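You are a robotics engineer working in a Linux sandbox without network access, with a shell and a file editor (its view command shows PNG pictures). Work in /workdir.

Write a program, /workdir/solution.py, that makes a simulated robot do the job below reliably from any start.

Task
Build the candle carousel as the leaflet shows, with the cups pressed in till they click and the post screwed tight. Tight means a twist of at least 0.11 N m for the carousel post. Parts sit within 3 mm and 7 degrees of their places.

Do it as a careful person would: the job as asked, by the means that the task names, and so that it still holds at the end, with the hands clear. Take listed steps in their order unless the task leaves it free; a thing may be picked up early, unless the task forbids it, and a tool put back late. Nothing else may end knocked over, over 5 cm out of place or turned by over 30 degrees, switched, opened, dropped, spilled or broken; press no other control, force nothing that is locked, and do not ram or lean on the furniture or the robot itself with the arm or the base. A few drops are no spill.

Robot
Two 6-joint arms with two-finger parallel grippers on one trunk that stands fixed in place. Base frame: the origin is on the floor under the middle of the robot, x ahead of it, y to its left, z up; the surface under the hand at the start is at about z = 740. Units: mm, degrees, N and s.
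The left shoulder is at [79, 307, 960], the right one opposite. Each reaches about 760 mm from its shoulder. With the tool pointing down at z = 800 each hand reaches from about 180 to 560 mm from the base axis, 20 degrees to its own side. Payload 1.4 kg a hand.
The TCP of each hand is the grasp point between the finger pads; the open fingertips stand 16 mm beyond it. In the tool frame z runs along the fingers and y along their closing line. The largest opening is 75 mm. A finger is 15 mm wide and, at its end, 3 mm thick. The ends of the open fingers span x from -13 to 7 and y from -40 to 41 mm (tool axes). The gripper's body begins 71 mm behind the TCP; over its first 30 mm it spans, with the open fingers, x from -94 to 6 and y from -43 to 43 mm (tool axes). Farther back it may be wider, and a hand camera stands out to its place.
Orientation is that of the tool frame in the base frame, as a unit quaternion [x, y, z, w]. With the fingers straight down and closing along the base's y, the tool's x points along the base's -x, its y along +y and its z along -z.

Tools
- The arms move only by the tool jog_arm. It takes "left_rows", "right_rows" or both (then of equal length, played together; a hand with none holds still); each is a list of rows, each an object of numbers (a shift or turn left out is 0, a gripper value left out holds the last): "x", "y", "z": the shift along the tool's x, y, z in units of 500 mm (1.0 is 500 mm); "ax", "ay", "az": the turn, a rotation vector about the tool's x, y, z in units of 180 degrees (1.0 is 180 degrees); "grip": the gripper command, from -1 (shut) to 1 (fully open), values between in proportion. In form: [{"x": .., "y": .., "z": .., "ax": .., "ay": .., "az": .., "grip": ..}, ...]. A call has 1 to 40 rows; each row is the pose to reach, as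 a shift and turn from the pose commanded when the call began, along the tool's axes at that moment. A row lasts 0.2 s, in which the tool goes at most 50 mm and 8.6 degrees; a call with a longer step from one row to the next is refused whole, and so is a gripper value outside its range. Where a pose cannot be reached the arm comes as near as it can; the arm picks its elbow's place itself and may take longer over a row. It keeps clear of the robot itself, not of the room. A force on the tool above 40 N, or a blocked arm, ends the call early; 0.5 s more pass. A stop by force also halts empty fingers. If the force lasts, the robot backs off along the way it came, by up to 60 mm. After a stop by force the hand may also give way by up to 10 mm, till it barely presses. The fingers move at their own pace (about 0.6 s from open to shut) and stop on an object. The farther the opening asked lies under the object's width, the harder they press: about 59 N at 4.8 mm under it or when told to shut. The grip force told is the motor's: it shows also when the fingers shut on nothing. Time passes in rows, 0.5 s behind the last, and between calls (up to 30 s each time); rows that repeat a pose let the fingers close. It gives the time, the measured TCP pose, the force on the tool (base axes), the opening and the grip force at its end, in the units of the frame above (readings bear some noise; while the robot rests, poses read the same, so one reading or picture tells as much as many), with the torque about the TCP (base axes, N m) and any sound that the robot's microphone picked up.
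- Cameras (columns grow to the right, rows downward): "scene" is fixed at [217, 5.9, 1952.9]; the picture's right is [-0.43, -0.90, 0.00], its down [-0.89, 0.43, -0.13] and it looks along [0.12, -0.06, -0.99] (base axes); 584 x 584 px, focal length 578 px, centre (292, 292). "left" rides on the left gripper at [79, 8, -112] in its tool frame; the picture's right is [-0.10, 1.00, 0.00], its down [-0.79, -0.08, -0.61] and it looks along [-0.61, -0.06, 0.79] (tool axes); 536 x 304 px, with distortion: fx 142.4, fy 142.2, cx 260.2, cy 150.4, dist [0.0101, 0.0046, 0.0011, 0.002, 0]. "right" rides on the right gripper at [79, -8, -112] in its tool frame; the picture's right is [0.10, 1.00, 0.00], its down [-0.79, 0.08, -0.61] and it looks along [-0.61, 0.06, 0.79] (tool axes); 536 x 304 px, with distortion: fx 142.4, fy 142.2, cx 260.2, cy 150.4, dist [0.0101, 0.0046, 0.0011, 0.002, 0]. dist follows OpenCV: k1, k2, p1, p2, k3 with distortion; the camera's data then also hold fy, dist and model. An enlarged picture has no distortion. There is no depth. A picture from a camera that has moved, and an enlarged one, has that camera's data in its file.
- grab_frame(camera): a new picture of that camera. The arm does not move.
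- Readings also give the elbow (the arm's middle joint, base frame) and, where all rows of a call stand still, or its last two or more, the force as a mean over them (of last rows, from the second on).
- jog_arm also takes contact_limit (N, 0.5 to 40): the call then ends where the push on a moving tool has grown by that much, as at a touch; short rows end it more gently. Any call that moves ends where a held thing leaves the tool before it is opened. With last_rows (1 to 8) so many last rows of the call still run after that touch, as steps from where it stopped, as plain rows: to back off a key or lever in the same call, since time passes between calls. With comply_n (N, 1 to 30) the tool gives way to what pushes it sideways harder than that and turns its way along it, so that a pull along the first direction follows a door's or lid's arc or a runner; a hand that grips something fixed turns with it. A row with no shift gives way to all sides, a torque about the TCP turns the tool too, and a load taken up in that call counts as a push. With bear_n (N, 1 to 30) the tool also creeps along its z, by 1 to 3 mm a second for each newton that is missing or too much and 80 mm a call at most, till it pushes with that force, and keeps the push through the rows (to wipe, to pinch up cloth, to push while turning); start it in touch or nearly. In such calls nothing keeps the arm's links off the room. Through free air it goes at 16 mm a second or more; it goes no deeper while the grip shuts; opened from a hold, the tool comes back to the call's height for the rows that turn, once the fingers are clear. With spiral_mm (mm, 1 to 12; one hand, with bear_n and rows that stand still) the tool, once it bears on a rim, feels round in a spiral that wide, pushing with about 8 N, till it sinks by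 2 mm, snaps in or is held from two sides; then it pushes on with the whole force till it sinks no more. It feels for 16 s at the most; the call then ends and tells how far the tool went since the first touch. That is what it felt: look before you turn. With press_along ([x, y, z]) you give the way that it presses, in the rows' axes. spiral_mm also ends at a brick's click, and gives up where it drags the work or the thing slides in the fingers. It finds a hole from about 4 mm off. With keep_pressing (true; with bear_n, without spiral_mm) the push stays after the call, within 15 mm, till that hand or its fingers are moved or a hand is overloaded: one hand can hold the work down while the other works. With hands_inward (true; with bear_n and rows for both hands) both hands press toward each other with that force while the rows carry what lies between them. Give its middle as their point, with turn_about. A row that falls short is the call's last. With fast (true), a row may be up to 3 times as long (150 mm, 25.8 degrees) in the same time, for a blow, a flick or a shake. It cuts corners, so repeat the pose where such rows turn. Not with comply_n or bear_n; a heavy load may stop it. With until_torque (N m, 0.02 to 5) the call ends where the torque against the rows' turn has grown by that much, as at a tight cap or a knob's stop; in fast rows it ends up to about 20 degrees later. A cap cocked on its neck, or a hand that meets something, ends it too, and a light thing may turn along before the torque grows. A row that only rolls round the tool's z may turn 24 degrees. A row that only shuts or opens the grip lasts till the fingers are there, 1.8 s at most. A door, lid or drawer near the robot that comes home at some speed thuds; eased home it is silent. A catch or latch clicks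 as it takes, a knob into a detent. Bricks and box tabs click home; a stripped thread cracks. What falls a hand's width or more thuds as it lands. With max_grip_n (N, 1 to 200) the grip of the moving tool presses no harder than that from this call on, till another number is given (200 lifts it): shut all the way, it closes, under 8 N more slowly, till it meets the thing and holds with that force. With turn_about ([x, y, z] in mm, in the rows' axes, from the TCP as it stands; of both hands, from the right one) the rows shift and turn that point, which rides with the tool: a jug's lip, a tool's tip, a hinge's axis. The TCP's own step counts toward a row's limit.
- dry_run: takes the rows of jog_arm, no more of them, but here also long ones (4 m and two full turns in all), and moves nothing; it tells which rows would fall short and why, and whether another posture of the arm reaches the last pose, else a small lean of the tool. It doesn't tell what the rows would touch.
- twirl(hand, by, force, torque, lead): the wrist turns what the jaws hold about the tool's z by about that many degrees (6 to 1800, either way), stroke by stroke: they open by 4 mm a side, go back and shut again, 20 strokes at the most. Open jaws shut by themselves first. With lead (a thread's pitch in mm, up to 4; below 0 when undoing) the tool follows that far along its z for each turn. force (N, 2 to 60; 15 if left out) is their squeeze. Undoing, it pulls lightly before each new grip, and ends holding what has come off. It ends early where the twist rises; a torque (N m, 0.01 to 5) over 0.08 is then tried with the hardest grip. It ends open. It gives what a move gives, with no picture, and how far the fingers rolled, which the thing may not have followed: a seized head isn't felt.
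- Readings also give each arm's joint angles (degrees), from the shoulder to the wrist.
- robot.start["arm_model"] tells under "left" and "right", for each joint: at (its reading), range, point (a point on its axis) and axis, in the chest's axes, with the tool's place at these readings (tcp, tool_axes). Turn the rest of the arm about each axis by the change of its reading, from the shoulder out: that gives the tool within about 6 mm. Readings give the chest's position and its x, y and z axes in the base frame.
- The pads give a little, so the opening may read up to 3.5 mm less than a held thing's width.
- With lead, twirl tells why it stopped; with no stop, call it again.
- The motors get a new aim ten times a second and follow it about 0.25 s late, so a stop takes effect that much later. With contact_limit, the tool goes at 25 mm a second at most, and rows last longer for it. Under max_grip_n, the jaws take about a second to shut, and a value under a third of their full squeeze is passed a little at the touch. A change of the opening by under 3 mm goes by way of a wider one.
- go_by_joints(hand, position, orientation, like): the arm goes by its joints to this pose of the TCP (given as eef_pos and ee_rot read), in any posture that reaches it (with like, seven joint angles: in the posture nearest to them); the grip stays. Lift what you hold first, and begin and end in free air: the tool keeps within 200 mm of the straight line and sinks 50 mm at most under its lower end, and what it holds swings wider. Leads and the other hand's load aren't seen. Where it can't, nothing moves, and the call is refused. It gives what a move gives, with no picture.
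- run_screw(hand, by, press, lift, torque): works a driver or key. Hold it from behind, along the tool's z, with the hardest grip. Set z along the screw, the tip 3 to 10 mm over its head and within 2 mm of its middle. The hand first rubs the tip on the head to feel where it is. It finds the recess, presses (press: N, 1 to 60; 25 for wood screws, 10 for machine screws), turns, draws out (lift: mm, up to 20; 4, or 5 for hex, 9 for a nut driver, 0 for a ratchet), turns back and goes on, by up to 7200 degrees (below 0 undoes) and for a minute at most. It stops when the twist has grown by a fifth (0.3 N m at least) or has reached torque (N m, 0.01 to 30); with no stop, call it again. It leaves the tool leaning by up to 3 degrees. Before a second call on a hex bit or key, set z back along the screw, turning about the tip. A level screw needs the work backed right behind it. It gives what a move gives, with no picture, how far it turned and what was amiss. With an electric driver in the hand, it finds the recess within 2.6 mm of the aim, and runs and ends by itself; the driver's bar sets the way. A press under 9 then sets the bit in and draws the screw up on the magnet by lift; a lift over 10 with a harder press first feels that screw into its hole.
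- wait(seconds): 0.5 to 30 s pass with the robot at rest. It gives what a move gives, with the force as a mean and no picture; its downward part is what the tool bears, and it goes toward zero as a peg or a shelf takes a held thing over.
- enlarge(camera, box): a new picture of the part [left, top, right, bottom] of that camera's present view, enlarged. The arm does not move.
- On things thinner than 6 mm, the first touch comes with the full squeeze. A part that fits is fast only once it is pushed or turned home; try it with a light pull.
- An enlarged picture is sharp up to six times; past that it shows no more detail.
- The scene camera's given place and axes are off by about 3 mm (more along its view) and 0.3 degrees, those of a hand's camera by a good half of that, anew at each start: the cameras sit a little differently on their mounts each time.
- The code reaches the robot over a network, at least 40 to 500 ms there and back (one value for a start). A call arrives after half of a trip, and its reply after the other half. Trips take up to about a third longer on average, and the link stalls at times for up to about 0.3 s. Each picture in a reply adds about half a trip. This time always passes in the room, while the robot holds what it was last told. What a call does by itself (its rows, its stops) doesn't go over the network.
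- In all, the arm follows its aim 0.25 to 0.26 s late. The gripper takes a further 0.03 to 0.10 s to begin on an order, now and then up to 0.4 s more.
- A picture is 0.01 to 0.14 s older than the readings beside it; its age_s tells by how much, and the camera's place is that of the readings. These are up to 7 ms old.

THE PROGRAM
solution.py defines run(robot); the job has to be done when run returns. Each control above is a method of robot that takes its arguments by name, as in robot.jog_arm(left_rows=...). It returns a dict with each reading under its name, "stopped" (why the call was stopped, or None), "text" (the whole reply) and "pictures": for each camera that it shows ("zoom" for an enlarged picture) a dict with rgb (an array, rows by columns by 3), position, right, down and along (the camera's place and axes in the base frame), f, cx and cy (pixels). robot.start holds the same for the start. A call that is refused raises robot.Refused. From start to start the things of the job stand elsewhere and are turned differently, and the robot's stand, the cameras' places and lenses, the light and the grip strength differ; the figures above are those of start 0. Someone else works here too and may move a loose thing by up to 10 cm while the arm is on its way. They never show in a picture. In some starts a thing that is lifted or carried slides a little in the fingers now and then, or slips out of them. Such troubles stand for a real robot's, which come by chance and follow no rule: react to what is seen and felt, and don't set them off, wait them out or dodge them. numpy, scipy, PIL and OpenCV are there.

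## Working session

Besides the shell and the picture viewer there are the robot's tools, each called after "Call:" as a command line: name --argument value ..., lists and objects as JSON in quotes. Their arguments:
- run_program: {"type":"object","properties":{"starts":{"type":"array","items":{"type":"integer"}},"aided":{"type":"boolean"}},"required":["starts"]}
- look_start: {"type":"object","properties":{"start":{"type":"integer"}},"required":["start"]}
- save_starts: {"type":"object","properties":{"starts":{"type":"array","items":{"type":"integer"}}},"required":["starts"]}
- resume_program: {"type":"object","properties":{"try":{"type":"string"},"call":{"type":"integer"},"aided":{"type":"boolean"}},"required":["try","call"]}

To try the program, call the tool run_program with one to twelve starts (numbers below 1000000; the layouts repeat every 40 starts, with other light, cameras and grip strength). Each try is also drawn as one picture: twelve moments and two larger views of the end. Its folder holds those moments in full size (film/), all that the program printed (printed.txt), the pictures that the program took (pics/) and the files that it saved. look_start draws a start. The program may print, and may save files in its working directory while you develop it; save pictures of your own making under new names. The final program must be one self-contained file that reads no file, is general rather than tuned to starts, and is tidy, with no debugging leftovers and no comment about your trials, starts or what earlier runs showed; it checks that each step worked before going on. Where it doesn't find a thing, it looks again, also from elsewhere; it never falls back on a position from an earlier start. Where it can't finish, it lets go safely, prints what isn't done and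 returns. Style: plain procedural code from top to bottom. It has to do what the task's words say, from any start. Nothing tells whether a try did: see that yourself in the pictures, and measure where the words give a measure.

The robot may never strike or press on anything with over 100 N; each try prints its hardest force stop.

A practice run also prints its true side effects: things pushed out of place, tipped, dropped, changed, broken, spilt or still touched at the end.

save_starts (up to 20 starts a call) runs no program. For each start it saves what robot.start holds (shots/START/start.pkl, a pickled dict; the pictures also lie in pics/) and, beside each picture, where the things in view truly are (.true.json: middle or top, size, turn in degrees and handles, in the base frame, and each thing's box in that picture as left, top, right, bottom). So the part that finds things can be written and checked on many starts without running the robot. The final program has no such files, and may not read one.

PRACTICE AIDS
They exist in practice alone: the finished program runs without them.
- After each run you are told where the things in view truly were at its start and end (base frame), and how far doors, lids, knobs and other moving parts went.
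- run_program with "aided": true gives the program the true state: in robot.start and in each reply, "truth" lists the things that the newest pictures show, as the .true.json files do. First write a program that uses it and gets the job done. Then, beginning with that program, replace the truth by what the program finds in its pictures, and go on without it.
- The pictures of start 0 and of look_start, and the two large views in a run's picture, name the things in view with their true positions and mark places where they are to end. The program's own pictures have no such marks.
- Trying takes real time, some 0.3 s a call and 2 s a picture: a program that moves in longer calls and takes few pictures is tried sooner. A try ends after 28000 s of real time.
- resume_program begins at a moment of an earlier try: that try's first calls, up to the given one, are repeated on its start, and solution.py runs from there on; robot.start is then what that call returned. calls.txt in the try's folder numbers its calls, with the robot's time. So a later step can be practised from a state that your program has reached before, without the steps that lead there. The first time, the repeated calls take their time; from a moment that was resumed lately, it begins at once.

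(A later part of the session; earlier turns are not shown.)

```bash
cd /workdir; cat src/6_plan.py
```

```text
# ---------------------------------------------------------------- choosing grasps

PAD = np.array([(-6, 0, 16), (4.7, 0, 16), (6.3, 0, 14), (6.3, 0, -12), (-29, 0, -12), (-8, 0, 14)])
FINGER_ROOM = 12.0      # how much wider than the part the fingers open
NUDGE = 45.0            # how far a part that cannot be taken is swept
DRAG = 80.0             # and how far it is dragged
HARD = 90.0             # the cost above which a part is hard to take
REGRASP = 25.0          # the cost of putting a part down to take it another way


def pinches(kind, frame, width, floor, depth=9.5, leans=np.arange(-50, 111, 10)):
    """Grasps (tool pose, width) that close along a frame's y and lean from its -z, the fingertips above a floor."""
    tools = pointing(0, leans.astype(float)) @ shift(1, 0, -depth)
    tools = frame @ shift(z=np.maximum(0, floor - put(tools, PAD)[..., 2].min(1))) @ tools
    balls = np.vstack([finger_balls(width + 2), finger_balls(width + FINGER_ROOM), BODY_BALLS,
                       CAMERA_BALLS + [0, 0, 0, 18]])
    gaps = model_gaps(centres_of(tools, balls), balls[:, 3], [(MODELS[kind], np.eye(4))])
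    return [(tool, width) for tool in tools[gaps > 0.3]]


def rod_pinches(kind, heights, width):
    """From the top end, and across the rod so shallowly that it can be taken lying."""
    grasps = pinches(kind, shift(z=heights[0]), width, -20)
    for height in heights:
        for pitch, leans in ((90, np.arange(0, 61, 15)), (-90, np.arange(-60, 1, 15))):
            grasps += pinches(kind, shift(z=height) @ turn(Y, pitch), width, 1.8 - width / 2, leans=leans)
    return grasps


def vane_pinches():
    """Across the block's ends at the two corners that the blade leaves free, across its sides, and from top to peg."""
    grasps = []
    for flip in turn(Z, np.array([0.0, 180])):
        for corner in (shift(0, -2.5, 15) @ turn(X, 35), shift(0, 2.5, 7) @ turn(X, 215)):
            grasps += pinches("vane", corner @ turn(Z, 90) @ flip, 16, -2.3, 11, np.arange(-50, 86, 7.5))
        grasps += pinches("vane", shift(-1, 0, 10) @ flip, 12, -7, leans=np.arange(-30, 61, 15))
        for rest, _ in RESTING["vane"][:2]:
            frame = inv(rest) @ shift(*put(rest, [(0, 0, 3)])[0, :2], TABLE + 5) @ flip
            grasps += pinches("vane", frame, 31, -3.5, 12, np.arange(-10, 51, 15))
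    return grasps


RIM = shift(38, 0, -8.5) @ turn(Y, 90) @ turn(Z, np.array([90.0, -90]))      # where a hub on its back is taken
GRASPS = {
    "base": pinches("base", shift(z=8), 7.4, -5.5, leans=np.arange(-30, 51, 10)),
    "post": rod_pinches("post", (146, 90, 35), 20),
    "cup": pinches("cup", shift(z=8), 20.8, -6.5) + pinches("cup", shift(z=12), 20.8, -6.5, leans=np.arange(42, 58, 3))
    + pinches("cup", shift(z=-10) @ turn(X, 180), 15.8, -3.5, 12),
    "candle": rod_pinches("candle", [48], 12.5),
    "hub": pinches("hub", shift(z=15), 22, -12) + pinches("hub", shift(z=22), 22, -6.5, leans=np.arange(-20, 41, 10))
    + [grasp for frame in RIM for grasp in pinches("hub", frame, 17, -6, leans=np.arange(-30, 46, 15))],
    "vane": vane_pinches(),
}
# How high above its goal the hand waits and looks.
HOVER = {"base": 40, "post": 62, "cup": 35, "candle": 45, "hub": 55, "vane": 35}
# The parts in the leaflet's order: how many, what they go on, their seats there, how deep they go in,
# how hard they are pressed, and how near the seat they must then be.
PARTS = {
    "post": dict(count=1, support="base", seats=[shift(z=4.5)], depth=8, push=3, within=2.5),
    "cup": dict(count=4, support="base", seats=CUP_HOLES @ shift(z=6), depth=6, push=14, within=0),
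    "candle": dict(count=4, support="cup", seats=[shift(z=2)], depth=14, push=4, within=5),
    "hub": dict(count=1, support="post", seats=[shift(z=181)], depth=30, push=5, within=5),
    "vane": dict(count=6, support="hub", seats=SOCKETS, depth=12, push=4, within=3),
}
# The ways in which parts are put on the table, and ways from which they topple into the first of these when let go.
PUT_DOWN = {"post": [resting(0), resting(11.5, 90)], "cup": [rest for rest, _ in RESTING["cup"]],
            "candle": [resting(0), resting(6.5, 90)], "hub": [resting(17)],
            "vane": [rest for rest, _ in RESTING["vane"][:3]]}
TOPPLING = {"hub": [resting(41.3, 40)], "vane": [resting(12, 0, -25), resting(16.1, -8, -125), resting(17.1, -8, -131)]}


def lack(value, wanted):
    return np.maximum(wanted - value, 0)


def rate(hand, tools, width, hover, around):
    """The cost of coming down to each of these tool poses; it rises steeply near the limits of what can be done."""
    cost = np.full(len(tools), np.inf)
    balls = hand_balls(hand, width + FINGER_ROOM)
    height = np.min(tools[:, 2, :3] @ balls[:, :3].T - balls[:, 3], 1) + tools[:, 2, 3] - TABLE
    downward = np.flatnonzero((tools[:, Z, Z] < 0.05) & (abs(tools[:, Z, Y]) < 0.85) & (height > -1.5))
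    for some in np.array_split(downward, 1 + len(downward) // 1000):
        joints = joints_for(hand, np.array([raised(tools[some], share * hover) for share in (0, 0.45, 1)]))
        room = joint_room(hand, joints).min(0)
        some, joints, room = some[room > 1], joints[:, room > 1], room[room > 1]
        if len(some):
            gap, height = gaps_at(hand, joints.reshape(-1, 6), balls, around, far=8).reshape(3, -1, 2).min(0).T
            rays = tools[some, :3, :3] @ (state[hand]["mount"][:3, 3] - [0, 0, 10])
            slant = np.degrees(np.arccos(rays[:, 2] / norm(rays, axis=1)))
            comfort = (lack(room, 14) ** 2 / 4 + 3 * lack(gap, 8) + lack(40, slant) ** 2 / 40
                       + 80 * tools[some, Z, Y] ** 2 + (180 - tilt_of(tools[some])) ** 2 / 150
                       + abs(joints[0, :, 4:] - [90, 0]).sum(1) / 30)
            risk = 20 * (lack(room, 5) + lack(gap, 0.8) + lack(height, -0.3))
            camera = put(raised(tools[some], hover), [state[hand]["mount"][:3, 3]])[:, 0]
            risk += 60 * behind(SHELF["planes"][0], camera, put(tools[some], [(0, 0, 10)])[:, 0], 0.0)
            risk += sum(40 * (norm(joints - posture, axis=2).min(0) < 10) for posture in state[hand]["barred"])
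            cost[some] = np.where(np.minimum(gap, height) > -1.5, comfort + risk, np.inf)
    return cost


def rate_grasps(hand, kind, grasps, poses, around):
    """For each pose of a part and each grasp, the least cost and its tool pose; round parts are taken from any side."""
    frames, widths = map(np.array, zip(*grasps))
    spins = turn(Z, np.arange(0.0, 1 if kind == "vane" else 360, 15))
    tools = (np.array(poses)[:, None] @ spins)[:, None] @ frames[:, None]
    cost = np.empty(tools.shape[:3])
    for width in set(widths):
        alike = tools[:, widths == width]
        rated = rate(hand, alike.reshape(-1, 4, 4), width, HOVER[kind], around)
        cost[:, widths == width] = rated.reshape(alike.shape[:3])
    return cost.min(2), np.take_along_axis(tools, cost.argmin(2)[..., None, None, None], 2)[:, :, 0]


def done_of(kind):
    return [thing for thing in all_of(kind) if thing["done"]]


def unclicked():
    """How many of the cups that stand in their seats are not clicked in, going by what has been heard."""
    return len(done_of("cup")) - state["clicks"]


def free_seats(kind):
    """The supports and seat numbers that wait for such a part; vanes go in clockwise, to leave room for the hand."""
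    def taken(support, number):
        return any(part["on"] is support and part["seat"] == number for part in done_of(kind))

    seats = [(support, number) for support in done_of(PARTS[kind]["support"])
             for number in range(len(PARTS[kind]["seats"])) if not taken(support, number)]
    return [(hub, number) for hub, number in seats if kind == "vane" and taken(hub, (number + 1) % 6)] or seats


def seat_pose(kind, support, number):
    return support["pose"] @ PARTS[kind]["seats"][number]


def rate_seats(hand, part, grasps):
    """To press hard, the soft arm is sent well below the seat, where it must still keep clear of the shelf."""
    kind, seats = part["kind"], [(part["on"], part["seat"])] if part["done"] else free_seats(part["kind"])
    around = others(part) + [dict(kind="shelf", pose=shift(-5, 0, 40))] * (kind == "cup")
    return rate_grasps(hand, kind, grasps, [seat_pose(kind, *seat) for seat in seats], around)


def rate_finishes(part):
    """For each hand and grasp, the least cost of seating the part, and the turn of the hub that this takes."""
    turns = np.arange(-180.0, 180, 15) if part["kind"] == "vane" and state["hub turns"] < 4 else np.zeros(1)
    support = all_of(PARTS[part["kind"]]["support"])[0]
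    pose, costs = support["pose"], []
    for degrees in turns:
        relocate(support, pose @ turn(Z, degrees))
        costs.append([rate_seats(hand, part, GRASPS[part["kind"]])[0].min(0) for hand in HANDS])
    relocate(support, pose)
    costs = np.array(costs) + np.where(turns == 0, 0, 8 + abs(turns) / 30)[:, None, None]
    return costs.min(0), turns[costs.argmin(0)]


def table_spots(thing, margin):
    """Places this far within the table's edges, and how much room each has all round once the thing is away."""
    spots = np.column_stack(grid(np.arange(220.0, 600, 20), np.arange(-500.0, 501, 20), [TABLE + 10]))
    low, high = state["table seen"]
    spots = spots[np.all((spots[:, :2] > low + margin) & (spots[:, :2] < high - margin), 1)]
    shelf = SHELF, shift(z=TABLE - SHELF["corners"][:, 2].min())
    return spots, model_gaps(spots[..., None], np.zeros(1), placed(apart_from(thing)) + [shelf], 150)


def stretch(hand, points, easy):
    """A rough cost of working at each of these points; up to the easy distance from the shoulder it is nothing."""
    distance = norm((points - arm_root(hand)[:3, 3])[..., :2], axis=-1)
    return (lack(easy, distance) ** 2 + lack(distance, 300) ** 2) / 400


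def crowding(spots, point):
    """A rough cost of having the carousel and a loose part this close together."""
    return lack(norm((spots - point)[:, :2], axis=1), 190) ** 2 / 100


def part_gaps(part, poses):
    balls = part_balls(part["kind"], np.eye(4))
    return model_gaps(centres_of(poses, balls), balls[:, 3], placed(others(part)))


def table_poses(part):
    """Poses for putting a part down at roomy spots handy for one arm or both; also each one's way of lying and gap."""
    kind, model = part["kind"], MODELS[part["kind"]]
    spots, room = table_spots(part, model["radius"] + 20)
    left, right = (stretch(hand, spots, 330) for hand in HANDS)
    common = (norm(spots - middle_of(part), axis=1) / 100 + crowding(spots, all_of("base")[0]["pose"][:3, 3])
              + 3 * lack(room, min(model["radius"], 60) + 30))
    chosen, poses, ways = [], [], []
    for cost in [left, right, left + right] * 2:
        chosen.append(spots[np.argmin(cost + common + 1000 * sum(norm(spots - spot, axis=1) < 100 for spot in chosen))])
    for way, rest in enumerate(PUT_DOWN[kind] + TOPPLING.get(kind, [])):
        upright = kind != "vane" and abs(rest[2, 2]) > 0.99
        for pose in turn(Z, np.arange(0.0, 1 if upright else 360, 20 if kind == "vane" else 45)) @ rest:
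            poses += [shift(*(spot - put(pose, [model["middle"]])[0])[:2]) @ pose for spot in chosen]
            ways += [way] * len(chosen)
    return np.array(poses), np.array(ways), part_gaps(part, np.array(poses))


def rate_detours(part, finishes):
    """The cost of going on from each grasp by way of the table, the table poses, and the cost from each of these."""
    poses, ways, gaps = table_poses(part)
    reach, _ = rate_picks(part, poses)
    detours, toppling = finishes, ways >= len(PUT_DOWN[part["kind"]])
    for _ in range(4):
        onward = (reach + np.minimum(finishes, detours)[:, None]).min((0, 2))
        onward[toppling] = np.resize(onward[ways == 0], toppling.sum()) + 10
        onward[gaps < 8] = np.inf
        detours = REGRASP + (reach + onward[:, None]).min(1)
    return detours, poses[gaps >= 8], onward[gaps >= 8]


def grounded(part):
    """A part's pose, with the small error in height taken out if it lies on the table."""
    gap = corners_of(part)[:, 2].min() - TABLE
    return shift(z=-gap if gap < 4 else 0) @ part["pose"]


def rate_picks(part, poses):
    """For each hand, pose of the part and grasp, the cost of taking it, and the tool pose."""
    kind = part["kind"]
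    return map(np.array, zip(*(rate_grasps(hand, kind, GRASPS[kind], poses, others(part)) for hand in HANDS)))


def pick_cost(part, around):
    """The least cost of taking a part as it lies among these things."""
    kind = part["kind"]
    return min(rate_grasps(hand, kind, GRASPS[kind], [grounded(part)], around)[0].min() for hand in HANDS)


def hemmed_in():
    """A vane that could hardly be taken any more once the carousel stands finished, if there is one."""
    finished = dict(kind="carousel", pose=all_of("base")[0]["pose"])
    near = [vane for vane in all_of("vane") if vane["moves"] + vane["failures"] < 2
            and norm((middle_of(vane) - finished["pose"][:3, 3])[:2]) < 300]
    return next((vane for vane in near if pick_cost(vane, others(vane) + [finished]) > HARD), None)


def in_the_way(part):
    """A loose part that is better moved before this one is taken, if there is one."""
    cost = pick_cost(part, others(part))
    near = [thing for thing in others(part) if thing["kind"] in PARTS and not thing["done"]
            and thing["moves"] + thing["failures"] < 2 and norm(middle_of(thing) - middle_of(part)) < 250]
    least = pick_cost(part, others(part, *near)) if cost > HARD else cost
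    if not least < cost - 30:
        return None
    for thing in list(near):
        rest = [other for other in near if other is not thing]
        near = rest if pick_cost(part, others(part, *rest)) < least + 10 else near
    return min(near, key=lambda thing: pick_cost(thing, others(thing)))


def plan_pick(part):
    """The hand, grasp and width to take a part with, and how far to turn the hub before that."""
    grasps, pose = GRASPS[part["kind"]], grounded(part)
    picks, tools = rate_picks(part, [pose])
    picks = picks[:, 0] + dice.uniform(0, min(4 * part["failures"] + part["moves"] ** 2, 20), picks[:, 0].shape)
    finishes, turns = rate_finishes(part) if part["kind"] == state["step"] else np.zeros((2, *picks.shape))
    onward = finishes
    if np.min(picks + finishes) > picks.min() + REGRASP + 15:
        onward = np.minimum(finishes, rate_detours(part, finishes)[0])
    if not np.isfinite(picks + onward).any():
        raise Trouble(f"no way was found to take the {part['kind']} to its place")
    side, k = np.unravel_index(np.argmin(picks + onward), picks.shape)
    degrees = turns[side, k] if onward[side, k] == finishes[side, k] else 0
    log('plan', part["kind"], HANDS[side], k, 'pick %.0f onward %.0f finish %.0f best pick %.0f best finish %.0f' % (picks[side, k], onward[side, k], finishes[side, k], picks.min(), finishes.min()), 'turn', degrees, 'tilts', round(180 - tilt_of(tools[side, 0, k])), round(180 - tilt_of(grasps[k][0])))  # DEV
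    return HANDS[side], inv(pose) @ tools[side, 0, k], grasps[k][1], degrees


def sweeps(pushes, way, length):
    """Pushes at a part's end with shut fingers, which swing it and carry it more or less far.

    Gives the likely motions for each push, and for each way of making one: its number, path, azimuth, lean and cost.
    """
    swing = np.degrees(np.arctan2(NUDGE * np.sin(np.radians(way)), length))
    motions = [shift(share * NUDGE) @ turn(Z, share * swing + askew)
               for share, askew in ((1, 0), (0.7, -10), (0.7, 10))]
    k, back, azimuth, lean = grid(range(len(way)), range(12, 70, 8), range(-120, 121, 20), range(-45, 46, 15))
    return motions, k, pushes[k] @ shift(np.linspace(-back, NUDGE - 15, 3)), azimuth, lean, back + 25


def drags(pushes, way):
    """The same for pinching a part's end as it comes, and dragging it."""
    motions = [shift(DRAG) @ turn(Z, askew) for askew in (0, -10, 10)]
    k, flip, lean = grid(np.arange(len(way)), (0, 180), np.arange(-60, 61, 10))
    return motions, k, pushes[k] @ shift(np.linspace(0, DRAG, 3))[:, None], (yaw_of(pushes) - way)[k] + flip, lean, 0


def best_nudge(part, pushes, width, motions, k, paths, azimuth, lean, extra):
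    """The merit of the best of these sweeps or drags, the cost of it and of then taking the part, and its plan."""
    variants = [pushes @ motion @ inv(pushes) @ grounded(part) for motion in motions]
    outcomes = variants[0]
    picks = np.mean([np.minimum(next(rate_picks(part, poses)).min((0, 2)), 200) for poses in variants], 0)
    remote = np.min([stretch(hand, outcomes[:, :3, 3], 330) for hand in HANDS], 0) + 3 * lack(outcomes[:, X, 3], 260)
    afterwards = picks + remote / 3 + 10 * lack(part_gaps(part, outcomes), 8)
    afterwards += dice.uniform(0, 10 * part["moves"], len(picks))
    tools = shift(*np.moveaxis(paths[..., :3, 3], -1, 0)) @ pointing(azimuth, lean) @ shift(z=-15)
    tools[..., Z, 3] += 0.1 * abs(lean)
    stages = list(zip(tools, (things, others(part), others(part))))
    costs = np.array([np.mean([rate(hand, stage, width, 35, around) for stage, around in stages], 0) for hand in HANDS])
    total = costs + extra + afterwards[k]
    side, best = np.unravel_index(total.argmin(), total.shape)
    log('nudge', part["kind"], middle_of(part), HANDS[side], 'width %.0f total %.0f' % (width, total.min()), 'cost %.0f' % costs[side, best], 'pick then %.0f' % picks[k[best]], tools[0, best, :2, 3], tools[-1, best, :2, 3], lean[best])  # DEV
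    plan = HANDS[side], tools[0, best], tools[-1, best], width, outcomes[k[best]]
    return total.min(), costs[side, best] + picks[k[best]], plan


def plan_nudge(part):
    """Hand, first and last tool pose, width and likely outcome of shifting a part by one end; None if needless."""
    as_it_lies = pick_cost(part, others(part))
    lies_on_table = not part["on"] and corners_of(part)[:, 2].min() <= TABLE + 6
    if not lies_on_table or as_it_lies < HARD + 40 * (part["moves"] - part["failures"]):
        return None
    middle, sizes, angle = cv2.minAreaRect(corners_of(part)[:, :2].astype(np.float32))
    half = abs(sizes[0] - sizes[1]) / 2 + 1
    end, way = grid((0, 180), np.arange(0.0, 360, 30))
    pushes = shift(*middle, TABLE + 3) @ turn(Z, angle + 90 * (sizes[1] > sizes[0]) + end) @ shift(half) @ turn(Z, way)
    options = [best_nudge(part, pushes, -FINGER_ROOM, *sweeps(pushes, way, 2 * half))]
    if min(sizes) + FINGER_ROOM < FULL_OPENING:
        options.append(best_nudge(part, pushes, min(sizes), *drags(pushes, way)))
    _, cost, plan = min(options, key=lambda option: option[0])
    return plan if cost < as_it_lies else None


def plan_put_down(hand, poses, onward):
    """The cost and pose of the best of the table poses for the part in the hand; it may be let go a little above."""
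    arm = state[hand]
    lifts = np.array([0.0, 2, 4, 7, 11])
    costs, tools = rate_grasps(hand, arm["load"]["kind"], [(inv(arm["in hand"]), arm["width"])],
                               (shift(z=lifts)[:, None] @ poses).reshape(-1, 4, 4), others(arm["load"]))
    costs = costs[:, 0] + (np.minimum(onward, 1000) + lifts[:, None] ** 2).ravel()
    return costs.min(), tools[costs.argmin(), 0] @ arm["in hand"]


def plan_set_aside(hand):
    """A pose on the table for the part in the hand, if possible lying the usual way."""
    poses, ways, gaps = table_poses(state[hand]["load"])
    cost, pose = plan_put_down(hand, poses, 50 * lack(gaps, 8) + 30 * (ways > 0))
    if not np.isfinite(cost):
        raise Trouble(f"no way was found to put the {state[hand]['load']['kind']} anywhere")
    return pose


def plan_delivery(hand):
    """Where to take the part in the hand: its pose there, and the seat, or None if it must go by way of the table."""
    arm = state[hand]
    part = arm["load"]
    if part["kind"] != state["step"] or not free_seats(part["kind"]):
        return plan_set_aside(hand), None
    costs, tools = rate_seats(hand, part, [(inv(arm["in hand"]), arm["width"])])
    costs = costs[:, 0] + dice.uniform(0, min(4 * part["failures"], 20), len(costs)) + 40 * arm["misses"]
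    best = costs.argmin()
    log('seat costs', costs.round())  # DEV
    if costs[best] > 70:
        cost, pose = plan_put_down(hand, *rate_detours(part, rate_finishes(part)[0])[1:])
        log('table cost', cost.round(), pose[:3, 3], yaw_of(pose).round(), tilt_of(pose).round())  # DEV
        if cost + REGRASP + 15 < costs[best]:
            return pose, None
    if not np.isfinite(costs[best]):
        return plan_set_aside(hand), None
    return tools[best, 0] @ arm["in hand"], free_seats(part["kind"])[best]


def plan_press(cup):
    """The hand, grasp and width for pressing a cup that stands in its seat."""
    costs, tools = map(np.array, zip(*(rate_seats(hand, cup, GRASPS["cup"]) for hand in HANDS)))
    side, _, k = np.unravel_index(costs.argmin(), costs.shape)
    if not np.isfinite(costs.min()):
        raise Trouble("no way was found to press a cup")
    return HANDS[side], inv(cup["pose"]) @ tools[side, 0, k], GRASPS["cup"][k][1]


def plan_stroke(thing, degrees):
    """The hand and the row of grasps round a thing's axis that turn it by this much, or as far as is comfortable."""
    kind = thing["kind"]
    spins = turn(Z, np.arange(0.0, 360, 5) * np.sign(degrees))
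    options = [(hand, grasp, width) for hand in HANDS for grasp, width in GRASPS[kind] if tilt_of(grasp) > 125]
    costs = np.array([rate(hand, thing["pose"] @ spins @ grasp, width, HOVER[kind], others(thing))
                      for hand, grasp, width in options])
    choices = []
    for steps in range(min(3, round(abs(degrees) / 5)), round(abs(degrees) / 5) + 1):
        worst = np.max([np.roll(costs, -k, 1) for k in range(steps + 1)], 0)
        strokes = abs(degrees) / 5 / steps
        choices.append((worst.min() + 12 * strokes, steps, *np.unravel_index(worst.argmin(), worst.shape)))
    cost, steps, option, first = min(choices)
    if not np.isfinite(cost):
        raise Trouble(f"the {kind} cannot be turned where it stands")
    hand, grasp, width = options[option]
    return hand, np.roll(spins, -first, 0)[:steps + 1] @ grasp, width


def plan_carry(base):
    """Hand, grasp, width, hover and goal for taking the carousel to where the arms work better; None if needless."""
    spots, room = table_spots(base, 110)
    spots = np.vstack([base["pose"][:3, 3], spots[room >= 110]])
    costs = []
    for kind in PARTS:
        costs += [np.min([stretch(hand, spots, 390) + stretch(hand, middle_of(part), 500) for hand in HANDS], 0)
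                  for part in all_of(kind) if not part["done"]]
    costs = np.mean(costs, 0) + norm((spots - spots[0])[:, :2], axis=1) / 100
    for part in things:
        if part["kind"] == "vane" or part["kind"] in PARTS and not part["on"] and middle_of(part)[X] < 230:
            costs += crowding(spots, np.maximum(middle_of(part), [250, -np.inf, 0])) / 2
    kind = "post" if done_of("post") else "base"
    for k in np.argsort(costs)[:10]:
        if costs[k] < costs[0] - 5:
            goal = shift(*(spots[k] - spots[0])[:2]) @ base["pose"]
            around = others(*done_of("post"))
            rated = [rate_grasps(hand, kind, GRASPS[kind], [base["pose"]], around) for hand in HANDS]
            ends = [rate_grasps(hand, kind, GRASPS[kind], [goal], apart_from(base)) for hand in HANDS]
            total = np.array([start[0][0] + end[0][0] for start, end in zip(rated, ends)])
            if total.min() < 80:
                side, g = np.unravel_index(total.argmin(), total.shape)
                grasp = inv(base["pose"]) @ rated[side][1][0, g]
                return HANDS[side], grasp, GRASPS[kind][g][1], HOVER[kind], ends[side][1][0, g] @ inv(grasp)
    return None
```

```bash
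cd /workdir; ls runs/054_start34/pics | head -120 | tr '\n' ' '; echo; ls runs/054_start34/pics | wc -l; ls runs/054_start33/pics | tr '\n' ' '; cat mont.py; cat runs/054_start33/calls.txt | awk '{printf "%s:%s:%s ", $1,$2,substr($4,1,3)}'
```

```text
000_left.json 000_left.png 000_right.json 000_right.png 000_scene.json 000_scene.png 008_zoom.json 008_zoom.png 014_zoom.json 014_zoom.png 015_zoom.json 015_zoom.png 017_zoom.json 017_zoom.png 020_zoom.json 020_zoom.png 023_zoom.json 023_zoom.png 027_zoom.json 027_zoom.png 030_zoom.json 030_zoom.png 033_zoom.json 033_zoom.png 036_zoom.json 036_zoom.png 040_zoom.json 040_zoom.png 044_zoom.json 044_zoom.png 045_zoom.json 045_zoom.png 047_zoom.json 047_zoom.png 048_zoom.json 048_zoom.png 051_zoom.json 051_zoom.png 052_zoom.json 052_zoom.png 056_zoom.json 056_zoom.png 057_zoom.json 057_zoom.png 060_zoom.json 060_zoom.png 061_zoom.json 061_zoom.png 063_zoom.json 063_zoom.png 064_zoom.json 064_zoom.png 068_zoom.json 068_zoom.png 072_zoom.json 072_zoom.png 075_zoom.json 075_zoom.png 077_zoom.json 077_zoom.png 081_zoom.json 081_zoom.png 084_zoom.json 084_zoom.png 086_zoom.json 086_zoom.png 089_zoom.json 089_zoom.png 090_zoom.json 090_zoom.png 095_zoom.json 095_zoom.png 1002_zoom.json 1002_zoom.png 1003_zoom.json 1003_zoom.png 1005_zoom.json 1005_zoom.png 1006_zoom.json 1006_zoom.png 1008_zoom.json 1008_zoom.png 1009_zoom.json 1009_zoom.png 100_zoom.json 100_zoom.png 1012_zoom.json 1012_zoom.png 1013_zoom.json 1013_zoom.png 1015_zoom.json 1015_zoom.png 1016_zoom.json 1016_zoom.png 1018_zoom.json 1018_zoom.png 1019_zoom.json 1019_zoom.png 1022_zoom.json 1022_zoom.png 1023_zoom.json 1023_zoom.png 1025_zoom.json 1025_zoom.png 1026_zoom.json 1026_zoom.png 1028_zoom.json 1028_zoom.png 1029_zoom.json 1029_zoom.png 1032_zoom.json 1032_zoom.png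 1033_zoom.json 1033_zoom.png 1035_zoom.json 1035_zoom.png 1036_zoom.json 1036_zoom.png 1038_zoom.json 1038_zoom.png 
1414
000_left.json 000_left.png 000_right.json 000_right.png 000_scene.json 000_scene.png 009_zoom.json 009_zoom.png 014_zoom.json 014_zoom.png 015_zoom.json 015_zoom.png 017_zoom.json 017_zoom.png 020_zoom.json 020_zoom.png 023_zoom.json 023_zoom.png 027_zoom.json 027_zoom.png 030_zoom.json 030_zoom.png 033_zoom.json 033_zoom.png 035_zoom.json 035_zoom.png 040_zoom.json 040_zoom.png 044_zoom.json 044_zoom.png 045_zoom.json 045_zoom.png 047_zoom.json 047_zoom.png 048_zoom.json 048_zoom.png 051_zoom.json 051_zoom.png 052_zoom.json 052_zoom.png 056_zoom.json 056_zoom.png 057_zoom.json 057_zoom.png 060_zoom.json 060_zoom.png 061_zoom.json 061_zoom.png 063_zoom.json 063_zoom.png 064_zoom.json 064_zoom.png 068_zoom.json 068_zoom.png 072_zoom.json 072_zoom.png 075_zoom.json 075_zoom.png 077_zoom.json 077_zoom.png 081_zoom.json 081_zoom.png 084_zoom.json 084_zoom.png 086_zoom.json 086_zoom.png 089_zoom.json 089_zoom.png 091_zoom.json 091_zoom.png 094_zoom.json 094_zoom.png 099_zoom.json 099_zoom.png 102_zoom.json 102_zoom.png 108_zoom.json 108_zoom.png 110_zoom.json 110_zoom.png 118_zoom.json 118_zoom.png 130_zoom.json 130_zoom.png 133_zoom.json 133_zoom.png 136_zoom.json 136_zoom.png 141_zoom.json 141_zoom.png 146_zoom.json 146_zoom.png 148_zoom.json 148_zoom.png 149_zoom.json 149_zoom.png 150_zoom.json 150_zoom.png 156_zoom.json 156_zoom.png 160_zoom.json 160_zoom.png 161_zoom.json 161_zoom.png 162_zoom.json 162_zoom.png 168_zoom.json 168_zoom.png 171_zoom.json 171_zoom.png 172_zoom.json 172_zoom.png 173_zoom.json 173_zoom.png 179_zoom.json 179_zoom.png 183_zoom.json 183_zoom.png 184_zoom.json 184_zoom.png 185_zoom.json 185_zoom.png 190_zoom.json 190_zoom.png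 194_zoom.json 194_zoom.png 195_zoom.json 195_zoom.png 196_zoom.json 196_zoom.png 202_zoom.json 202_zoom.png 205_zoom.json 205_zoom.png 206_zoom.json 206_zoom.png 207_zoom.json 207_zoom.png 213_zoom.json 213_zoom.png 216_zoom.json 216_zoom.png 217_zoom.json 217_zoom.png 218_zoom.json 218_zoom.png 224_zoom.json 224_zoom.png 227_zoom.json 227_zoom.png 228_zoom.json 228_zoom.png 229_zoom.json 229_zoom.png 235_zoom.json 235_zoom.png 238_zoom.json 238_zoom.png 239_zoom.json 239_zoom.png 240_zoom.json 240_zoom.png 246_zoom.json 246_zoom.png 249_zoom.json 249_zoom.png 250_zoom.json 250_zoom.png 251_zoom.json 251_zoom.png 257_zoom.json 257_zoom.png 260_zoom.json 260_zoom.png 261_zoom.json 261_zoom.png 262_zoom.json 262_zoom.png 268_zoom.json 268_zoom.png 271_zoom.json 271_zoom.png 272_zoom.json 272_zoom.png 273_zoom.json 273_zoom.png 277_zoom.json 277_zoom.png import sys
from PIL import Image, ImageDraw
def mont(files,out,cols=3,scale=1.0,label=True):
    ims=[Image.open(f).convert('RGB') if isinstance(f,str) else f for f in files]
    ims=[i.resize((int(i.width*scale),int(i.height*scale)),Image.LANCZOS) for i in ims]
    w=max(i.width for i in ims);h=max(i.height for i in ims)
    rows=(len(ims)+cols-1)//cols
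    M=Image.new('RGB',(w*cols,h*rows))
    d=ImageDraw.Draw(M)
    for k,i in enumerate(ims):
        M.paste(i,((k%cols)*w,(k//cols)*h))
        if label and isinstance(files[k],str): d.text(((k%cols)*w+3,(k//cols)*h+3),'/'.join(files[k].split('/')[-3:]),fill=(255,255,0))
    M.save(out)
if __name__=='__main__':
    mont(sys.argv[4:],sys.argv[1],int(sys.argv[2]),float(sys.argv[3]))
1:1.3:jog 2:2.5:jog 3:5.0:jog 4:6.7:jog 5:7.5:jog 6:10.8:jog 7:11.0:enl 8:12.2:jog 9:15.1:jog 10:18.1:jog 11:18.3:enl 12:18.7:enl 13:23.0:jog 14:23.1:enl 15:26.6:jog 16:26.8:enl 17:32.9:jog 18:33.0:enl 19:39.0:jog 20:42.5:jog 21:42.6:enl 22:48.5:jog 23:48.6:enl 24:54.8:jog 25:54.9:enl 26:59.7:jog 27:59.9:enl 28:64.6:jog 29:69.1:jog 30:69.3:enl 31:76.2:jog 32:78.1:jog 33:78.2:enl 34:78.5:enl 35:81.0:jog 36:81.1:enl 37:81.4:enl 38:83.4:jog 39:83.5:enl 40:83.8:enl 41:86.4:jog 42:88.5:jog 43:88.6:enl 44:88.9:enl 45:91.6:jog 46:91.7:enl 47:92.0:enl 48:94.4:jog 49:94.5:enl 50:94.8:enl 51:123.4:jog 52:125.1:jog 53:125.2:enl 54:138.2:jog 55:143.8:jog 56:144.0:enl 57:152.3:jog 58:152.5:enl 59:158.8:jog 60:159.0:enl 61:164.0:jog 62:168.6:jog 63:168.8:enl 64:177.1:jog 65:177.2:enl 66:183.2:jog 67:183.4:enl 68:187.9:jog 69:188.0:enl 70:189.8:jog 71:190.0:enl 72:194.3:jog 73:196.9:jog 74:197.1:enl 75:198.5:jog 76:201.1:jog 77:205.6:jog 78:205.7:enl 79:207.2:jog 80:208.6:jog 81:208.8:enl 82:210.1:jog 83:211.2:jog 84:212.2:jog 85:214.2:jog 86:214.4:enl 87:218.0:jog 88:218.2:enl 89:220.8:jog 90:222.2:jog 91:223.5:jog 92:226.1:wai 93:227.8:jog 94:228.8:jog 95:229.0:enl 96:231.6:jog 97:232.9:jog 98:234.1:jog 99:237.0:jog 100:238.5:jog 101:239.6:jog 102:241.1:jog 103:246.2:jog 104:250.0:jog 105:250.2:enl 106:255.0:jog 107:257.8:jog 108:258.0:enl 109:259.3:jog 110:260.6:jog 111:260.7:enl 112:262.0:jog 113:264.0:jog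 114:265.1:jog 115:265.2:enl 116:266.6:jog 117:267.6:jog 118:268.7:jog 119:271.1:jog 120:271.3:enl 121:275.2:jog 122:275.3:enl 123:275.9:enl 124:276.4:enl 125:280.4:wai 126:281.4:jog 127:287.4:jog 128:294.4:jog 129:294.5:enl 130:301.8:jog 131:307.6:jog 132:307.8:enl 133:308.3:enl 134:308.8:enl 135:312.8:wai 136:313.9:jog 137:319.6:jog 138:322.6:jog 139:322.7:enl 140:327.6:jog 141:333.2:jog 142:333.4:enl 143:334.0:enl 144:334.5:enl 145:338.7:wai 146:339.7:jog 147:345.2:jog 148:348.3:jog 149:348.4:enl 150:351.7:jog 151:357.4:jog 152:357.5:enl 153:358.1:enl 154:358.6:enl 155:362.8:wai 156:363.8:jog 157:369.5:jog 158:372.4:jog 159:372.5:enl 160:377.7:jog 161:383.3:jog 162:383.5:enl 163:384.1:enl 164:384.7:enl 165:388.9:wai 166:389.9:jog 167:395.7:jog 168:398.8:jog 169:399.0:enl 170:402.8:jog 171:408.6:jog 172:408.8:enl 173:409.5:enl 174:410.1:enl 175:414.6:wai 176:415.7:jog 177:421.7:jog 178:424.6:jog 179:424.7:enl 180:429.1:jog 181:434.9:jog 182:435.1:enl 183:435.9:enl 184:436.5:enl 185:441.2:wai 186:442.3:jog 187:448.3:jog 188:451.1:jog 189:451.2:enl 190:456.4:jog 191:462.3:jog 192:462.4:enl 193:463.2:enl 194:463.7:enl 195:468.0:wai 196:469.1:jog 197:475.1:jog 198:477.9:jog 199:478.0:enl 200:484.0:jog 201:489.7:jog 202:489.8:enl 203:490.6:enl 204:491.2:enl 205:496.0:wai 206:497.1:jog 207:502.8:jog 208:509.1:jog 209:509.3:enl 210:515.5:jog 211:521.3:jog 212:521.5:enl 213:522.2:enl 214:522.8:enl 215:527.4:wai 216:528.4:jog 217:534.2:jog 218:537.0:jog 219:537.2:enl 220:543.1:jog 221:548.8:jog 222:548.9:enl 223:549.6:enl 224:550.1:enl 225:554.5:wai 226:555.5:jog 227:561.3:jog 228:564.4:jog 229:564.5:enl 230:569.0:jog 231:574.8:jog 232:575.0:enl 233:575.7:enl 234:576.3:enl 235:580.9:wai 236:581.9:jog 237:588.0:jog 238:588.2:enl 239:591.0:jog 240:592.9:jog 241:594.1:jog 242:595.1:jog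 243:597.8:jog 244:600.0:jog 
```

```bash
cd /workdir; cat src/5_survey.py
```

```text
# ---------------------------------------------------------------- finding the things

def resting(height, pitch=0.0, roll=0.0):
    return shift(z=TABLE + height) @ turn(Y, pitch) @ turn(X, roll)


ALL_ROUND = np.arange(0.0, 360, 12)
# How each kind can lie on the table, the likeliest way first, and the turns that look different.
RESTING = {
    "base": [(resting(BASE_HEIGHT), np.arange(0.0, 90, 7.5))],
    "full rack": [(resting(0), np.arange(0.0, 360, 6))],
    "candle rack": [(resting(0), np.arange(0.0, 360, 6))],
    "vane rack": [(resting(0), np.arange(0.0, 180, 4))],
    "hub": [(resting(17), np.arange(0.0, 60, 7.5)), (resting(26.4, 143), ALL_ROUND[::2])],
    "cup": [(resting(12), [0]), (resting(16, 180), [0]), (resting(13.3, 45.5), ALL_ROUND[::2]),
            (resting(16.1, 116), ALL_ROUND[::2])],
    "candle": [(resting(6.5, 90), ALL_ROUND), (resting(0), [0])],
    "post": [(resting(10, 90), np.arange(0.0, 360, 6)), (resting(0), [0])],
    "vane": [(resting(*way), ALL_ROUND) for way in ((6.2, -4.2, -76.9), (7, -8.3, 90), (18.5, 6.7, 144.5), (26, 0, 0),
                                                    (11.5, 11, 10), (12, -20, -35), (22, 15, -70), (7, -8.3, -90))],
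}
# The colour that gives each kind away, its height, its least area, how far it may lie from the middle,
# and how well the model must fit for a find.
CLUES = {"base": ("brown", 20, 7000, 45, 0.5), "hub": ("brown", 20, 1500, 25, 0.55),
         "cup": ("brass", 15, 150, 18, 0.55), "candle": ("red", 8, 150, 25, 0.68),
         "post": ("wood", 10, 1000, 50, 0.68), "vane": ("steel", 15, 130, 32, 0.7),
         **dict.fromkeys(("full rack", "candle rack", "vane rack"), ("wood", 25, 2500, 90, 0.55))}
TOPS = {"base": 0, "hub": 0, "vane rack": 25.6, "candle rack": 27.6}     # what a part may have fallen onto
GOOD_FIT = 0.5      # enough where a thing is expected


def corners_of(thing):
    return put(thing["pose"], MODELS[thing["kind"]]["corners"])


def resting_ways(kind, picture, place, around, reach):
    """How a thing that shows near a place may lie: only vanes and what has fallen lie in more than one way."""
    if kind not in state["fallen"]:
        return RESTING[kind] if kind == "vane" else RESTING[kind][:1]
    levels = [TABLE]
    for thing in around:
        if thing["kind"] in TOPS:
            level = thing["pose"][2, 3] + TOPS[thing["kind"]]
            spot = on_level(picture, project(picture, [place])[0], level)
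            levels += [level] if model_gaps(spot[None, :, None], np.zeros(1), placed([thing]), reach)[0] < reach else []
    return [(shift(z=level - TABLE) @ rest, yaws) for level in levels for rest, yaws in RESTING[kind]]


def mistaken(kind, pose, picture, around):
    """Whether a find is only another part of its kind that sits in its rack or in the carousel."""
    middle = put(pose, [MODELS[kind]["middle"]])
    pixel, slack = tuple(project(picture, middle)[0]), 10 / pixel_size(picture, middle[0])
    outlines = [cv2.convexHull(project(picture, corners_of(thing)).astype(np.float32))
                for thing in around if thing["kind"] == kind and thing["on"]]
    return any(cv2.pointPolygonTest(outline, pixel, True) > -slack for outline in outlines)


def shows_bore(pose, picture):
    """Whether what passes for the flat end of a cup's peg is darker than the flange round it, and so is the bore."""
    def lightness(*profile):
        pixels = project(picture, put(pose, lathe(*profile)))[None].astype(np.float32) - 0.5
        return cv2.remap(picture["lab"][..., 0], pixels, None, cv2.INTER_LINEAR)

    eye = put(inv(pose), [picture["eye"][:3, 3]])[0]
    end, flange = lightness((2, -12), (4, -12), (5.2, -12), (6.2, -12)), lightness((14, -3), (16, -3))
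    return eye[Z] < -0.65 * norm(eye) and np.percentile(end, 10) < 0.87 * np.median(flange)


def look_alikes(kind, pose, quality, turns):
    """What else a fair fit may be: a disc turned otherwise, a rod slid along, the full rack slid or turned round."""
    if kind in ("base", "hub") and tilt_of(pose) < 15 and 0.3 < quality < 0.85:
        return pose @ turns
    if kind in ("post", "candle") and tilt_of(pose) > 50 and 0.2 < quality < 0.85:
        return pose @ shift(z=MODELS[kind]["radius"] * np.linspace(-1.2, 1.2, 17))
    if kind == "full rack" and 0.2 < quality:
        return [pose @ turn(Z, flip) @ shift(x) for flip, x in zip(*grid((0, 180), np.arange(-120, 121, 20)))]
    return []


def recognise(kind, picture, place, around, reach=None, ways=None):
    """The pose and quality of the best fitting thing of this kind near a place."""
    model, best = MODELS[kind], (None, 0.0)
    for rank, (rest, yaws) in enumerate(ways or resting_ways(kind, picture, place, around, 20)):
        turns = turn(Z, np.array(yaws, float))
        middles = put(turns @ rest, [model["middle"]])[:, 0]
        poses = shift(*(on_level(picture, project(picture, [place])[0], middles[0, 2]) - middles).T) @ turns @ rest
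        loose = (3, 1.5, 1.5) if tilt_of(rest) < 1 and kind != "base" else (8, 6, 6)
        spread, span = (15, 15, *loose, 15), 2.5 + model["radius"] / 12
        for guess in match(model, poses, picture, reach or CLUES[kind][3], around)[:2]:
            pose, quality = fit(model, guess, picture, spread, span, around)
            if len(alike := look_alikes(kind, pose, quality, turns)):
                closer = span / 2 if kind in ("base", "hub") else span
                pose, quality = best_fit(model, alike, picture, spread, closer, around)
            if kind == "cup" and shows_bore(pose, picture):
                flipped = fit(model, pose @ turn(X, 180), picture, spread, span, around)
                pose, quality = flipped if flipped[1] > quality - 0.25 else (pose, quality)
            if quality - 0.05 * (rank > 0) > best[1] and not mistaken(kind, pose, picture, around):
                best = pose, quality - 0.05 * (rank > 0)
        if best[1] > 0.85:
            break
    return best


def doubt(kind, pose, picture):
    """How much less a find counts that shows only in part, lies within another thing, or was looked for in vain."""
    middle = put(pose, [MODELS[kind]["middle"]])[0]
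    share = visible_edges(MODELS[kind], pose, picture, things)[2]
    bulky = [thing for thing in things if thing["kind"] in (*TOPS, "leaflet")]
    within = model_gaps(middle[None, :, None], np.zeros(1), placed(bulky))[0] < -3
    log('doubt', kind, middle.round(), 'share %.2f' % share, within)  # DEV
    return lack(share, 0.55) + 0.3 * within + 0.15 * sum(norm(middle - place) < 40 for place in state["in vain"])


def collect(kind, count, pictures):
    """Add things of one kind that the pictures show, the best seen first, till there are this many."""
    colour, height, area, _, sure = CLUES[kind]
    clues = [(*patch, picture) for picture in pictures for patch in patches(picture, colour, height, area)]
    found = []
    for _, place, picture in sorted(clues, key=lambda clue: -clue[0])[:40]:
        if all(norm(place - seen) > 22 or merit < 0.55 for merit, _, seen in found):
            pose, quality = recognise(kind, picture, place, things)
            quality -= doubt(kind, pose, picture) if quality > sure else 0
            if quality > sure:
                found.append((quality - 0.25 * pixel_size(picture, place), pose, place))
    model = MODELS[kind]
    for _, pose, _ in sorted(found, key=lambda entry: -entry[0]):
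        middle = put(pose, [model["middle"]])[0]
        apart = all(norm(middle - middle_of(thing)) > 25 for thing in all_of(kind))
        if apart and len(all_of(kind)) < count:
            add_thing(kind, pose)
    return len(all_of(kind)) == count


def screened(thing, eyes):
    """For each of the eyes, the share of a thing that the robot or other things hide."""
    points = MODELS[thing["kind"]]["point"]
    points = put(thing["pose"], points[np.linspace(0, len(points) - 1, 11).astype(int)])
    near = [other for other in apart_from(thing) if norm((middle_of(other) - middle_of(thing))[:2]) < 220]
    return np.mean(np.any([behind(planes @ inv(pose), eyes[:, None], points, 3.0)
                           for model, pose in placed(near) + [(SHELF, np.eye(4))] for planes in model["planes"]], 0), 1)


def viewpoint(hand, point, distance, unlike=(), slant=0.0, thing=None):
    """The cost and posture for seeing a point from above at this slant, and otherwise than from the given postures."""
    bearing = np.degrees(np.arctan2(*(point - arm_root(hand)[:3, 3])[1::-1]))
    swing, tilt, off_axis, farther = grid(np.arange(-90, 91, 22.5), np.arange(-40, 69, 6), (10, 17, 24),
                                          (1, 1.1, 1.25, 1.45, 1.7, 2.2, 3))
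    tools = pointing(bearing + swing, tilt)
    rays = (tools @ turn(Y, -off_axis))[:, :3, 2]
    eyes = point - rays * (distance * farther)[:, None]
    tools[:, :3, 3] = eyes - put(tools, [state[hand]["mount"][:3, 3]])[:, 0]
    joints = joints_for(hand, tools)
    angle = np.degrees(np.arccos(-rays[:, 2]))
    cost = abs(angle - slant) + lack(50, angle) ** 2 / 4 + 50 * (farther - 1) + 0.15 * abs(swing) + 0.2 * off_axis
    for posture in unlike:
        cost += 80 * np.exp(-(norm(joints - posture, axis=1) / 70) ** 2)
    calibrated = any(side == hand for side, _, _ in state["sightings"])
    usable, best = np.flatnonzero(joint_room(hand, joints) > (4 if calibrated else 10)), (np.inf, np.full(6, np.nan))
    for some in np.array_split(usable[np.argsort(cost[usable])], 1 + len(usable) // 100):
        if len(some) and cost[some[0]] < best[0]:
            gaps = gaps_at(hand, joints[some], carried_by(hand), apart_from(state[hand]["load"]))
            total = np.where(np.all(gaps > [20, 60 if state["floor"] == TABLE else 0], 1), cost[some], np.inf)
            total += 150 * screened(thing, eyes[some]) if thing else 0
            best = (total.min(), joints[some[total.argmin()]]) if total.min() < best[0] else best
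    return best


def go_to(hand, joints):
    park(other_hand(hand))
    travel(hand, joints)
    return joints


def look_at(hand, point, distance, unlike=()):
    return go_to(hand, viewpoint(hand, point, distance, unlike)[1])


def table_pictures(round_number):
    """Pictures that cover the table; each round looks from other places."""
    pictures = []
    for hand in HANDS:
        for x in (230, 400, 570):
            spot = np.array([x, 280 * SIDE[hand], TABLE])
            spot += dice.uniform(-70, 70, 3) * [1, 1.5, 0] if round_number else 0
            seen = state.setdefault(("seen from", hand, x), [])
            seen.append(look_at(hand, spot, 340, seen[-2:]))
            pictures += [snap(hand, spot + slab((-110, 160), ys, [0])) for ys in ((-400, 30), (-30, 400))]
    return pictures


def map_table(pictures):
    """Find the table's edges, the wall beside it and the leaflet on it, from where the table's colour shows."""
    xs, ys = np.arange(60.0, 1040, 4), np.arange(-900.0, 800, 4)
    cells = np.column_stack(grid(xs, ys, [TABLE]))
    blue = np.zeros((len(xs), len(ys)), np.float32)
    for picture in pictures:
        pixels = project(picture, cells).reshape(len(xs), len(ys), 2).astype(np.float32)
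        blue = np.maximum(blue, cv2.remap(picture["shares"]["table"] * (1 - picture["hidden"]), pixels, None,
                                          cv2.INTER_LINEAR))
    across, along = ys[(blue > 0.6).sum(0) > 35], xs[(blue > 0.6).sum(1) > 50]
    state["table"] = np.array([[min(along.min(), 170), across.min()], [along.max() + 100, across.max()]])
    state["table seen"] = np.array([[along.min(), across.min()], [along.max(), across.max()]])
    state["wall"] = across.max() + 100
    foot = np.ones((21, 121), np.float32)
    foot[10:, 8:-8] = -1
    best = []
    for yaw in np.arange(-12.0, 13, 2):
        canvas = cv2.warpAffine(np.pad(foot, ((15, 15), (0, 0))), cv2.getRotationMatrix2D((60, 25), yaw, 1), (121, 51))
        _, score, _, (column, row) = cv2.minMaxLoc(cv2.matchTemplate(blue - 0.5, canvas, cv2.TM_CCORR)[100:])
        best.append((score, xs[100 + row + 25] - 6, ys[column + 60], yaw))
    _, x, y, yaw = max(best)
    add_thing("leaflet", shift(x, y, TABLE) @ turn(Z, yaw))


def find_all(wanted, pictures):
    """Collect the wanted numbers of things; while some are missing, look again from elsewhere."""
    for round_number in range(1, 5):
        if all([len(all_of(kind)) == count or collect(kind, count, pictures) for kind, count in wanted.items()]):
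            return True
        if round_number < 4:
            pictures += table_pictures(round_number)
            pictures += [snap("scene", slab((x, x + 330), (y, y + 330), [TABLE])) for x in (150, 450)
                         for y in (-690, -380, -70, 240)] if round_number == 2 else []
    return False


# ---------------------------------------------------------------- calibration

SAG = np.array([-2.0, 0, -3])       # how far the arm hangs off its readings under its own weight


def set_up(robot):
    state.clear()
    things.clear()
    state.update(robot=robot, reading=robot.start, wall=560.0, sightings=[], fallen=set(),
                 clicked=False, clicks=0, table=np.array([[90.0, -850], [1000, 700]]))
    state.update({"carried for": [], "hub turns": 0, "in vain": [], "step": None, "part": None})
    for hand in HANDS:
        arm = state[hand] = dict(offsets=np.zeros(6), root=np.zeros(3), slack=np.zeros(6), push=np.zeros(6), force=None,
                                 load=None, top=None, barred=[])
        arm["mount"] = arm["told mount"] = inv(tool_of(hand)) @ camera_pose(robot.start["pictures"][hand])
    for camera, picture in robot.start["pictures"].items():
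        learn_table_tone(camera, picture["rgb"])


def calibrate_camera(hand):
    """Find where the camera really sits on the hand, from how it sees the fingertips."""
    picture = snap(hand, put(tool_of(hand), slab((-30, 6), (-48, 48), (-20, 16))))
    picture["screens"] = []
    model = make_model(finger_solids(opening_of(hand))[:2], step=0.8)
    guesses = picture["tool"] @ shift(*grid((-2.5, 2.5), (-2.5, 2.5), [0]))
    pose, quality = best_fit(model, guesses, picture, (3, 3, 3, 0.02, 0.02, 0.02), 4, prior=picture["tool"])
    if quality > 0.4:
        state[hand]["mount"] = inv(pose) @ picture["eye"]
    return quality > 0.4


def oddness(hand, offsets, root):
    """How unlikely an arm's errors are: mainly the wrist is off, and straight ahead the TCP is read nearly right."""
    ahead = np.array([0, 20, 70, 90, 90, 0])
    error = root + (tool_at(hand, ahead + offsets) - tool_at(hand, ahead))[:3, 3]
    return np.r_[offsets / [0.7, 0.4, 0.8, 3.5, 2.5, 3], (error - SAG) / 2.5]


def solve_offsets(base):
    """Choose the offsets of the arms' joints and roots so that all sightings agree on a base that lies level.

    Someone may have moved the base between two sightings; that is assumed if it explains them far better.
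    """
    hands, joints, seen = map(np.array, zip(*state["sightings"]))

    def sighted(values):
        tools = np.empty_like(seen)
        for hand, own in zip(HANDS, values[:18].reshape(2, 9)):
            rows = hands == hand
            tools[rows] = shift(*own[6:] - state[hand]["root"]) @ tool_at(hand, joints[rows] + own[:6])
        return tools @ seen

    def bases(values):
        x, y, yaw = values[18:].reshape(2, 3).T
        return shift(x, y, TABLE + BASE_HEIGHT) @ turn(Z, yaw)

    def errors(values, unmoved):
        error = inv(bases(values))[(np.arange(len(seen)) >= unmoved).astype(int)] @ sighted(values)
        error = error @ turn(Z, -90 * np.round(yaw_of(error) / 90))
        steps = np.c_[error[:, :3, 3], Rotation.from_matrix(error[:, :3, :3]).as_rotvec(degrees=True)]
        return np.r_[3 * np.arcsinh(steps / [3, 3, 3, 1, 1, 1.3]).ravel(),
                     oddness("left", values[:6], values[6:9]), oddness("right", values[9:15], values[15:18])]

    start = np.ravel([np.r_[state[hand]["offsets"], state[hand]["root"]] for hand in HANDS])
    solutions = []
    for unmoved in range(len(seen)):
        ends = sighted(start)[[0, unmoved]]
        solution = least_squares(errors, np.r_[start, np.c_[ends[:, :2, 3], yaw_of(ends)].ravel()], args=(unmoved,),
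                                 ftol=1e-4)
        solutions.append((solution.cost + 25 * (unmoved > 0), solution.x))
    values = min(solutions, key=lambda entry: entry[0])[1]
    log('costs', np.array([cost for cost, _ in solutions]).round())  # DEV
    for hand, own in zip(HANDS, values[:18].reshape(2, 9)):
        state[hand].update(offsets=own[:6], root=own[6:])
    base["pose"] = bases(values)[1]


def calibrate_arm(hand, base, distances):
    """Look at the base from several sides and distances, and correct the joints' readings by it."""
    postures = [joints + state[hand]["offsets"] for side, joints, _ in state["sightings"] if side == hand]
    before, reach = len(postures), 20 if postures else 50
    sighted = 0
    for distance in distances * 2 + [340] * 2:
        postures.append(look_at(hand, base["pose"][:3, 3], max(distance, 3 * reach), postures))
        picture = snap(hand, corners_of(base), reach)
        pose, quality = recognise("base", picture, middle_of(base), others(base), reach + 25)
        if quality > 0.7:
            pose, quality = fit(MODELS["base"], pose, picture, (30, 30, 30, 10, 10, 10), 2, others(base))
            state["sightings"].append((hand, picture["joints"], inv(picture["tool"]) @ pose))
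            solve_offsets(base)
            sighted, reach = sighted + 1, 15
        else:
            reach = 40 if look_for(base, 130, True) else 110
        if sighted == len(distances):
            return
    if before + sighted < 2:
        raise Trouble(f"the {hand} camera does not see the base well enough")


def survey():
    """Calibrate both arms and find everything on the table."""
    things.clear()
    state["floor"] = TABLE + 232
    for hand in HANDS:
        follow(hand, [joints_of(hand) - [0, 10, 0, 0, 0, 0]])
    for hand in HANDS:
        park(hand)
    for hand in HANDS:
        set_fingers(hand, FULL_OPENING)
        for x in (400, 300, 500):
            look_at(hand, np.array([x, 100 * SIDE[hand], TABLE]), 400)
            if calibrate_camera(hand):
                break
        else:
            raise Trouble(f"the {hand} camera does not see the fingers")
    if not find_all({"base": 1}, [snap("right", slab((280, 680), (-300, 200), [TABLE]))]):
        raise Trouble("the base was not found")
    base = all_of("base")[0]
    base["done"] = True
    for hand, distances in (("right", [340, 340, 400]), ("left", [340, 340, 400, 340]), ("right", [340])):
        calibrate_arm(hand, base, distances)
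    state["floor"] = TABLE + 212
    pictures = table_pictures(0)
    map_table(pictures)
    find_all({"full rack": 1, "vane rack": 1}, pictures)
    if not any(look_for(rack, 60, again) for rack in all_of("full rack") for again in (False, True, True)):
        raise Trouble("the rack with the candles was not found")
    find_all({"hub": 1, "cup": 4, "vane": 6}, pictures)
    rack = all_of("full rack")[0]
    rack["kind"] = "candle rack"
    for kind, seat in [("post", RACKED_POST)] + [("candle", seat) for seat in RACKED_CANDLES]:
        add_thing(kind, rack["pose"] @ seat, rack)
    state["floor"] = TABLE
    for hand in HANDS[::-1]:
        calibrate_arm(hand, base, [220, 220, 260])
```

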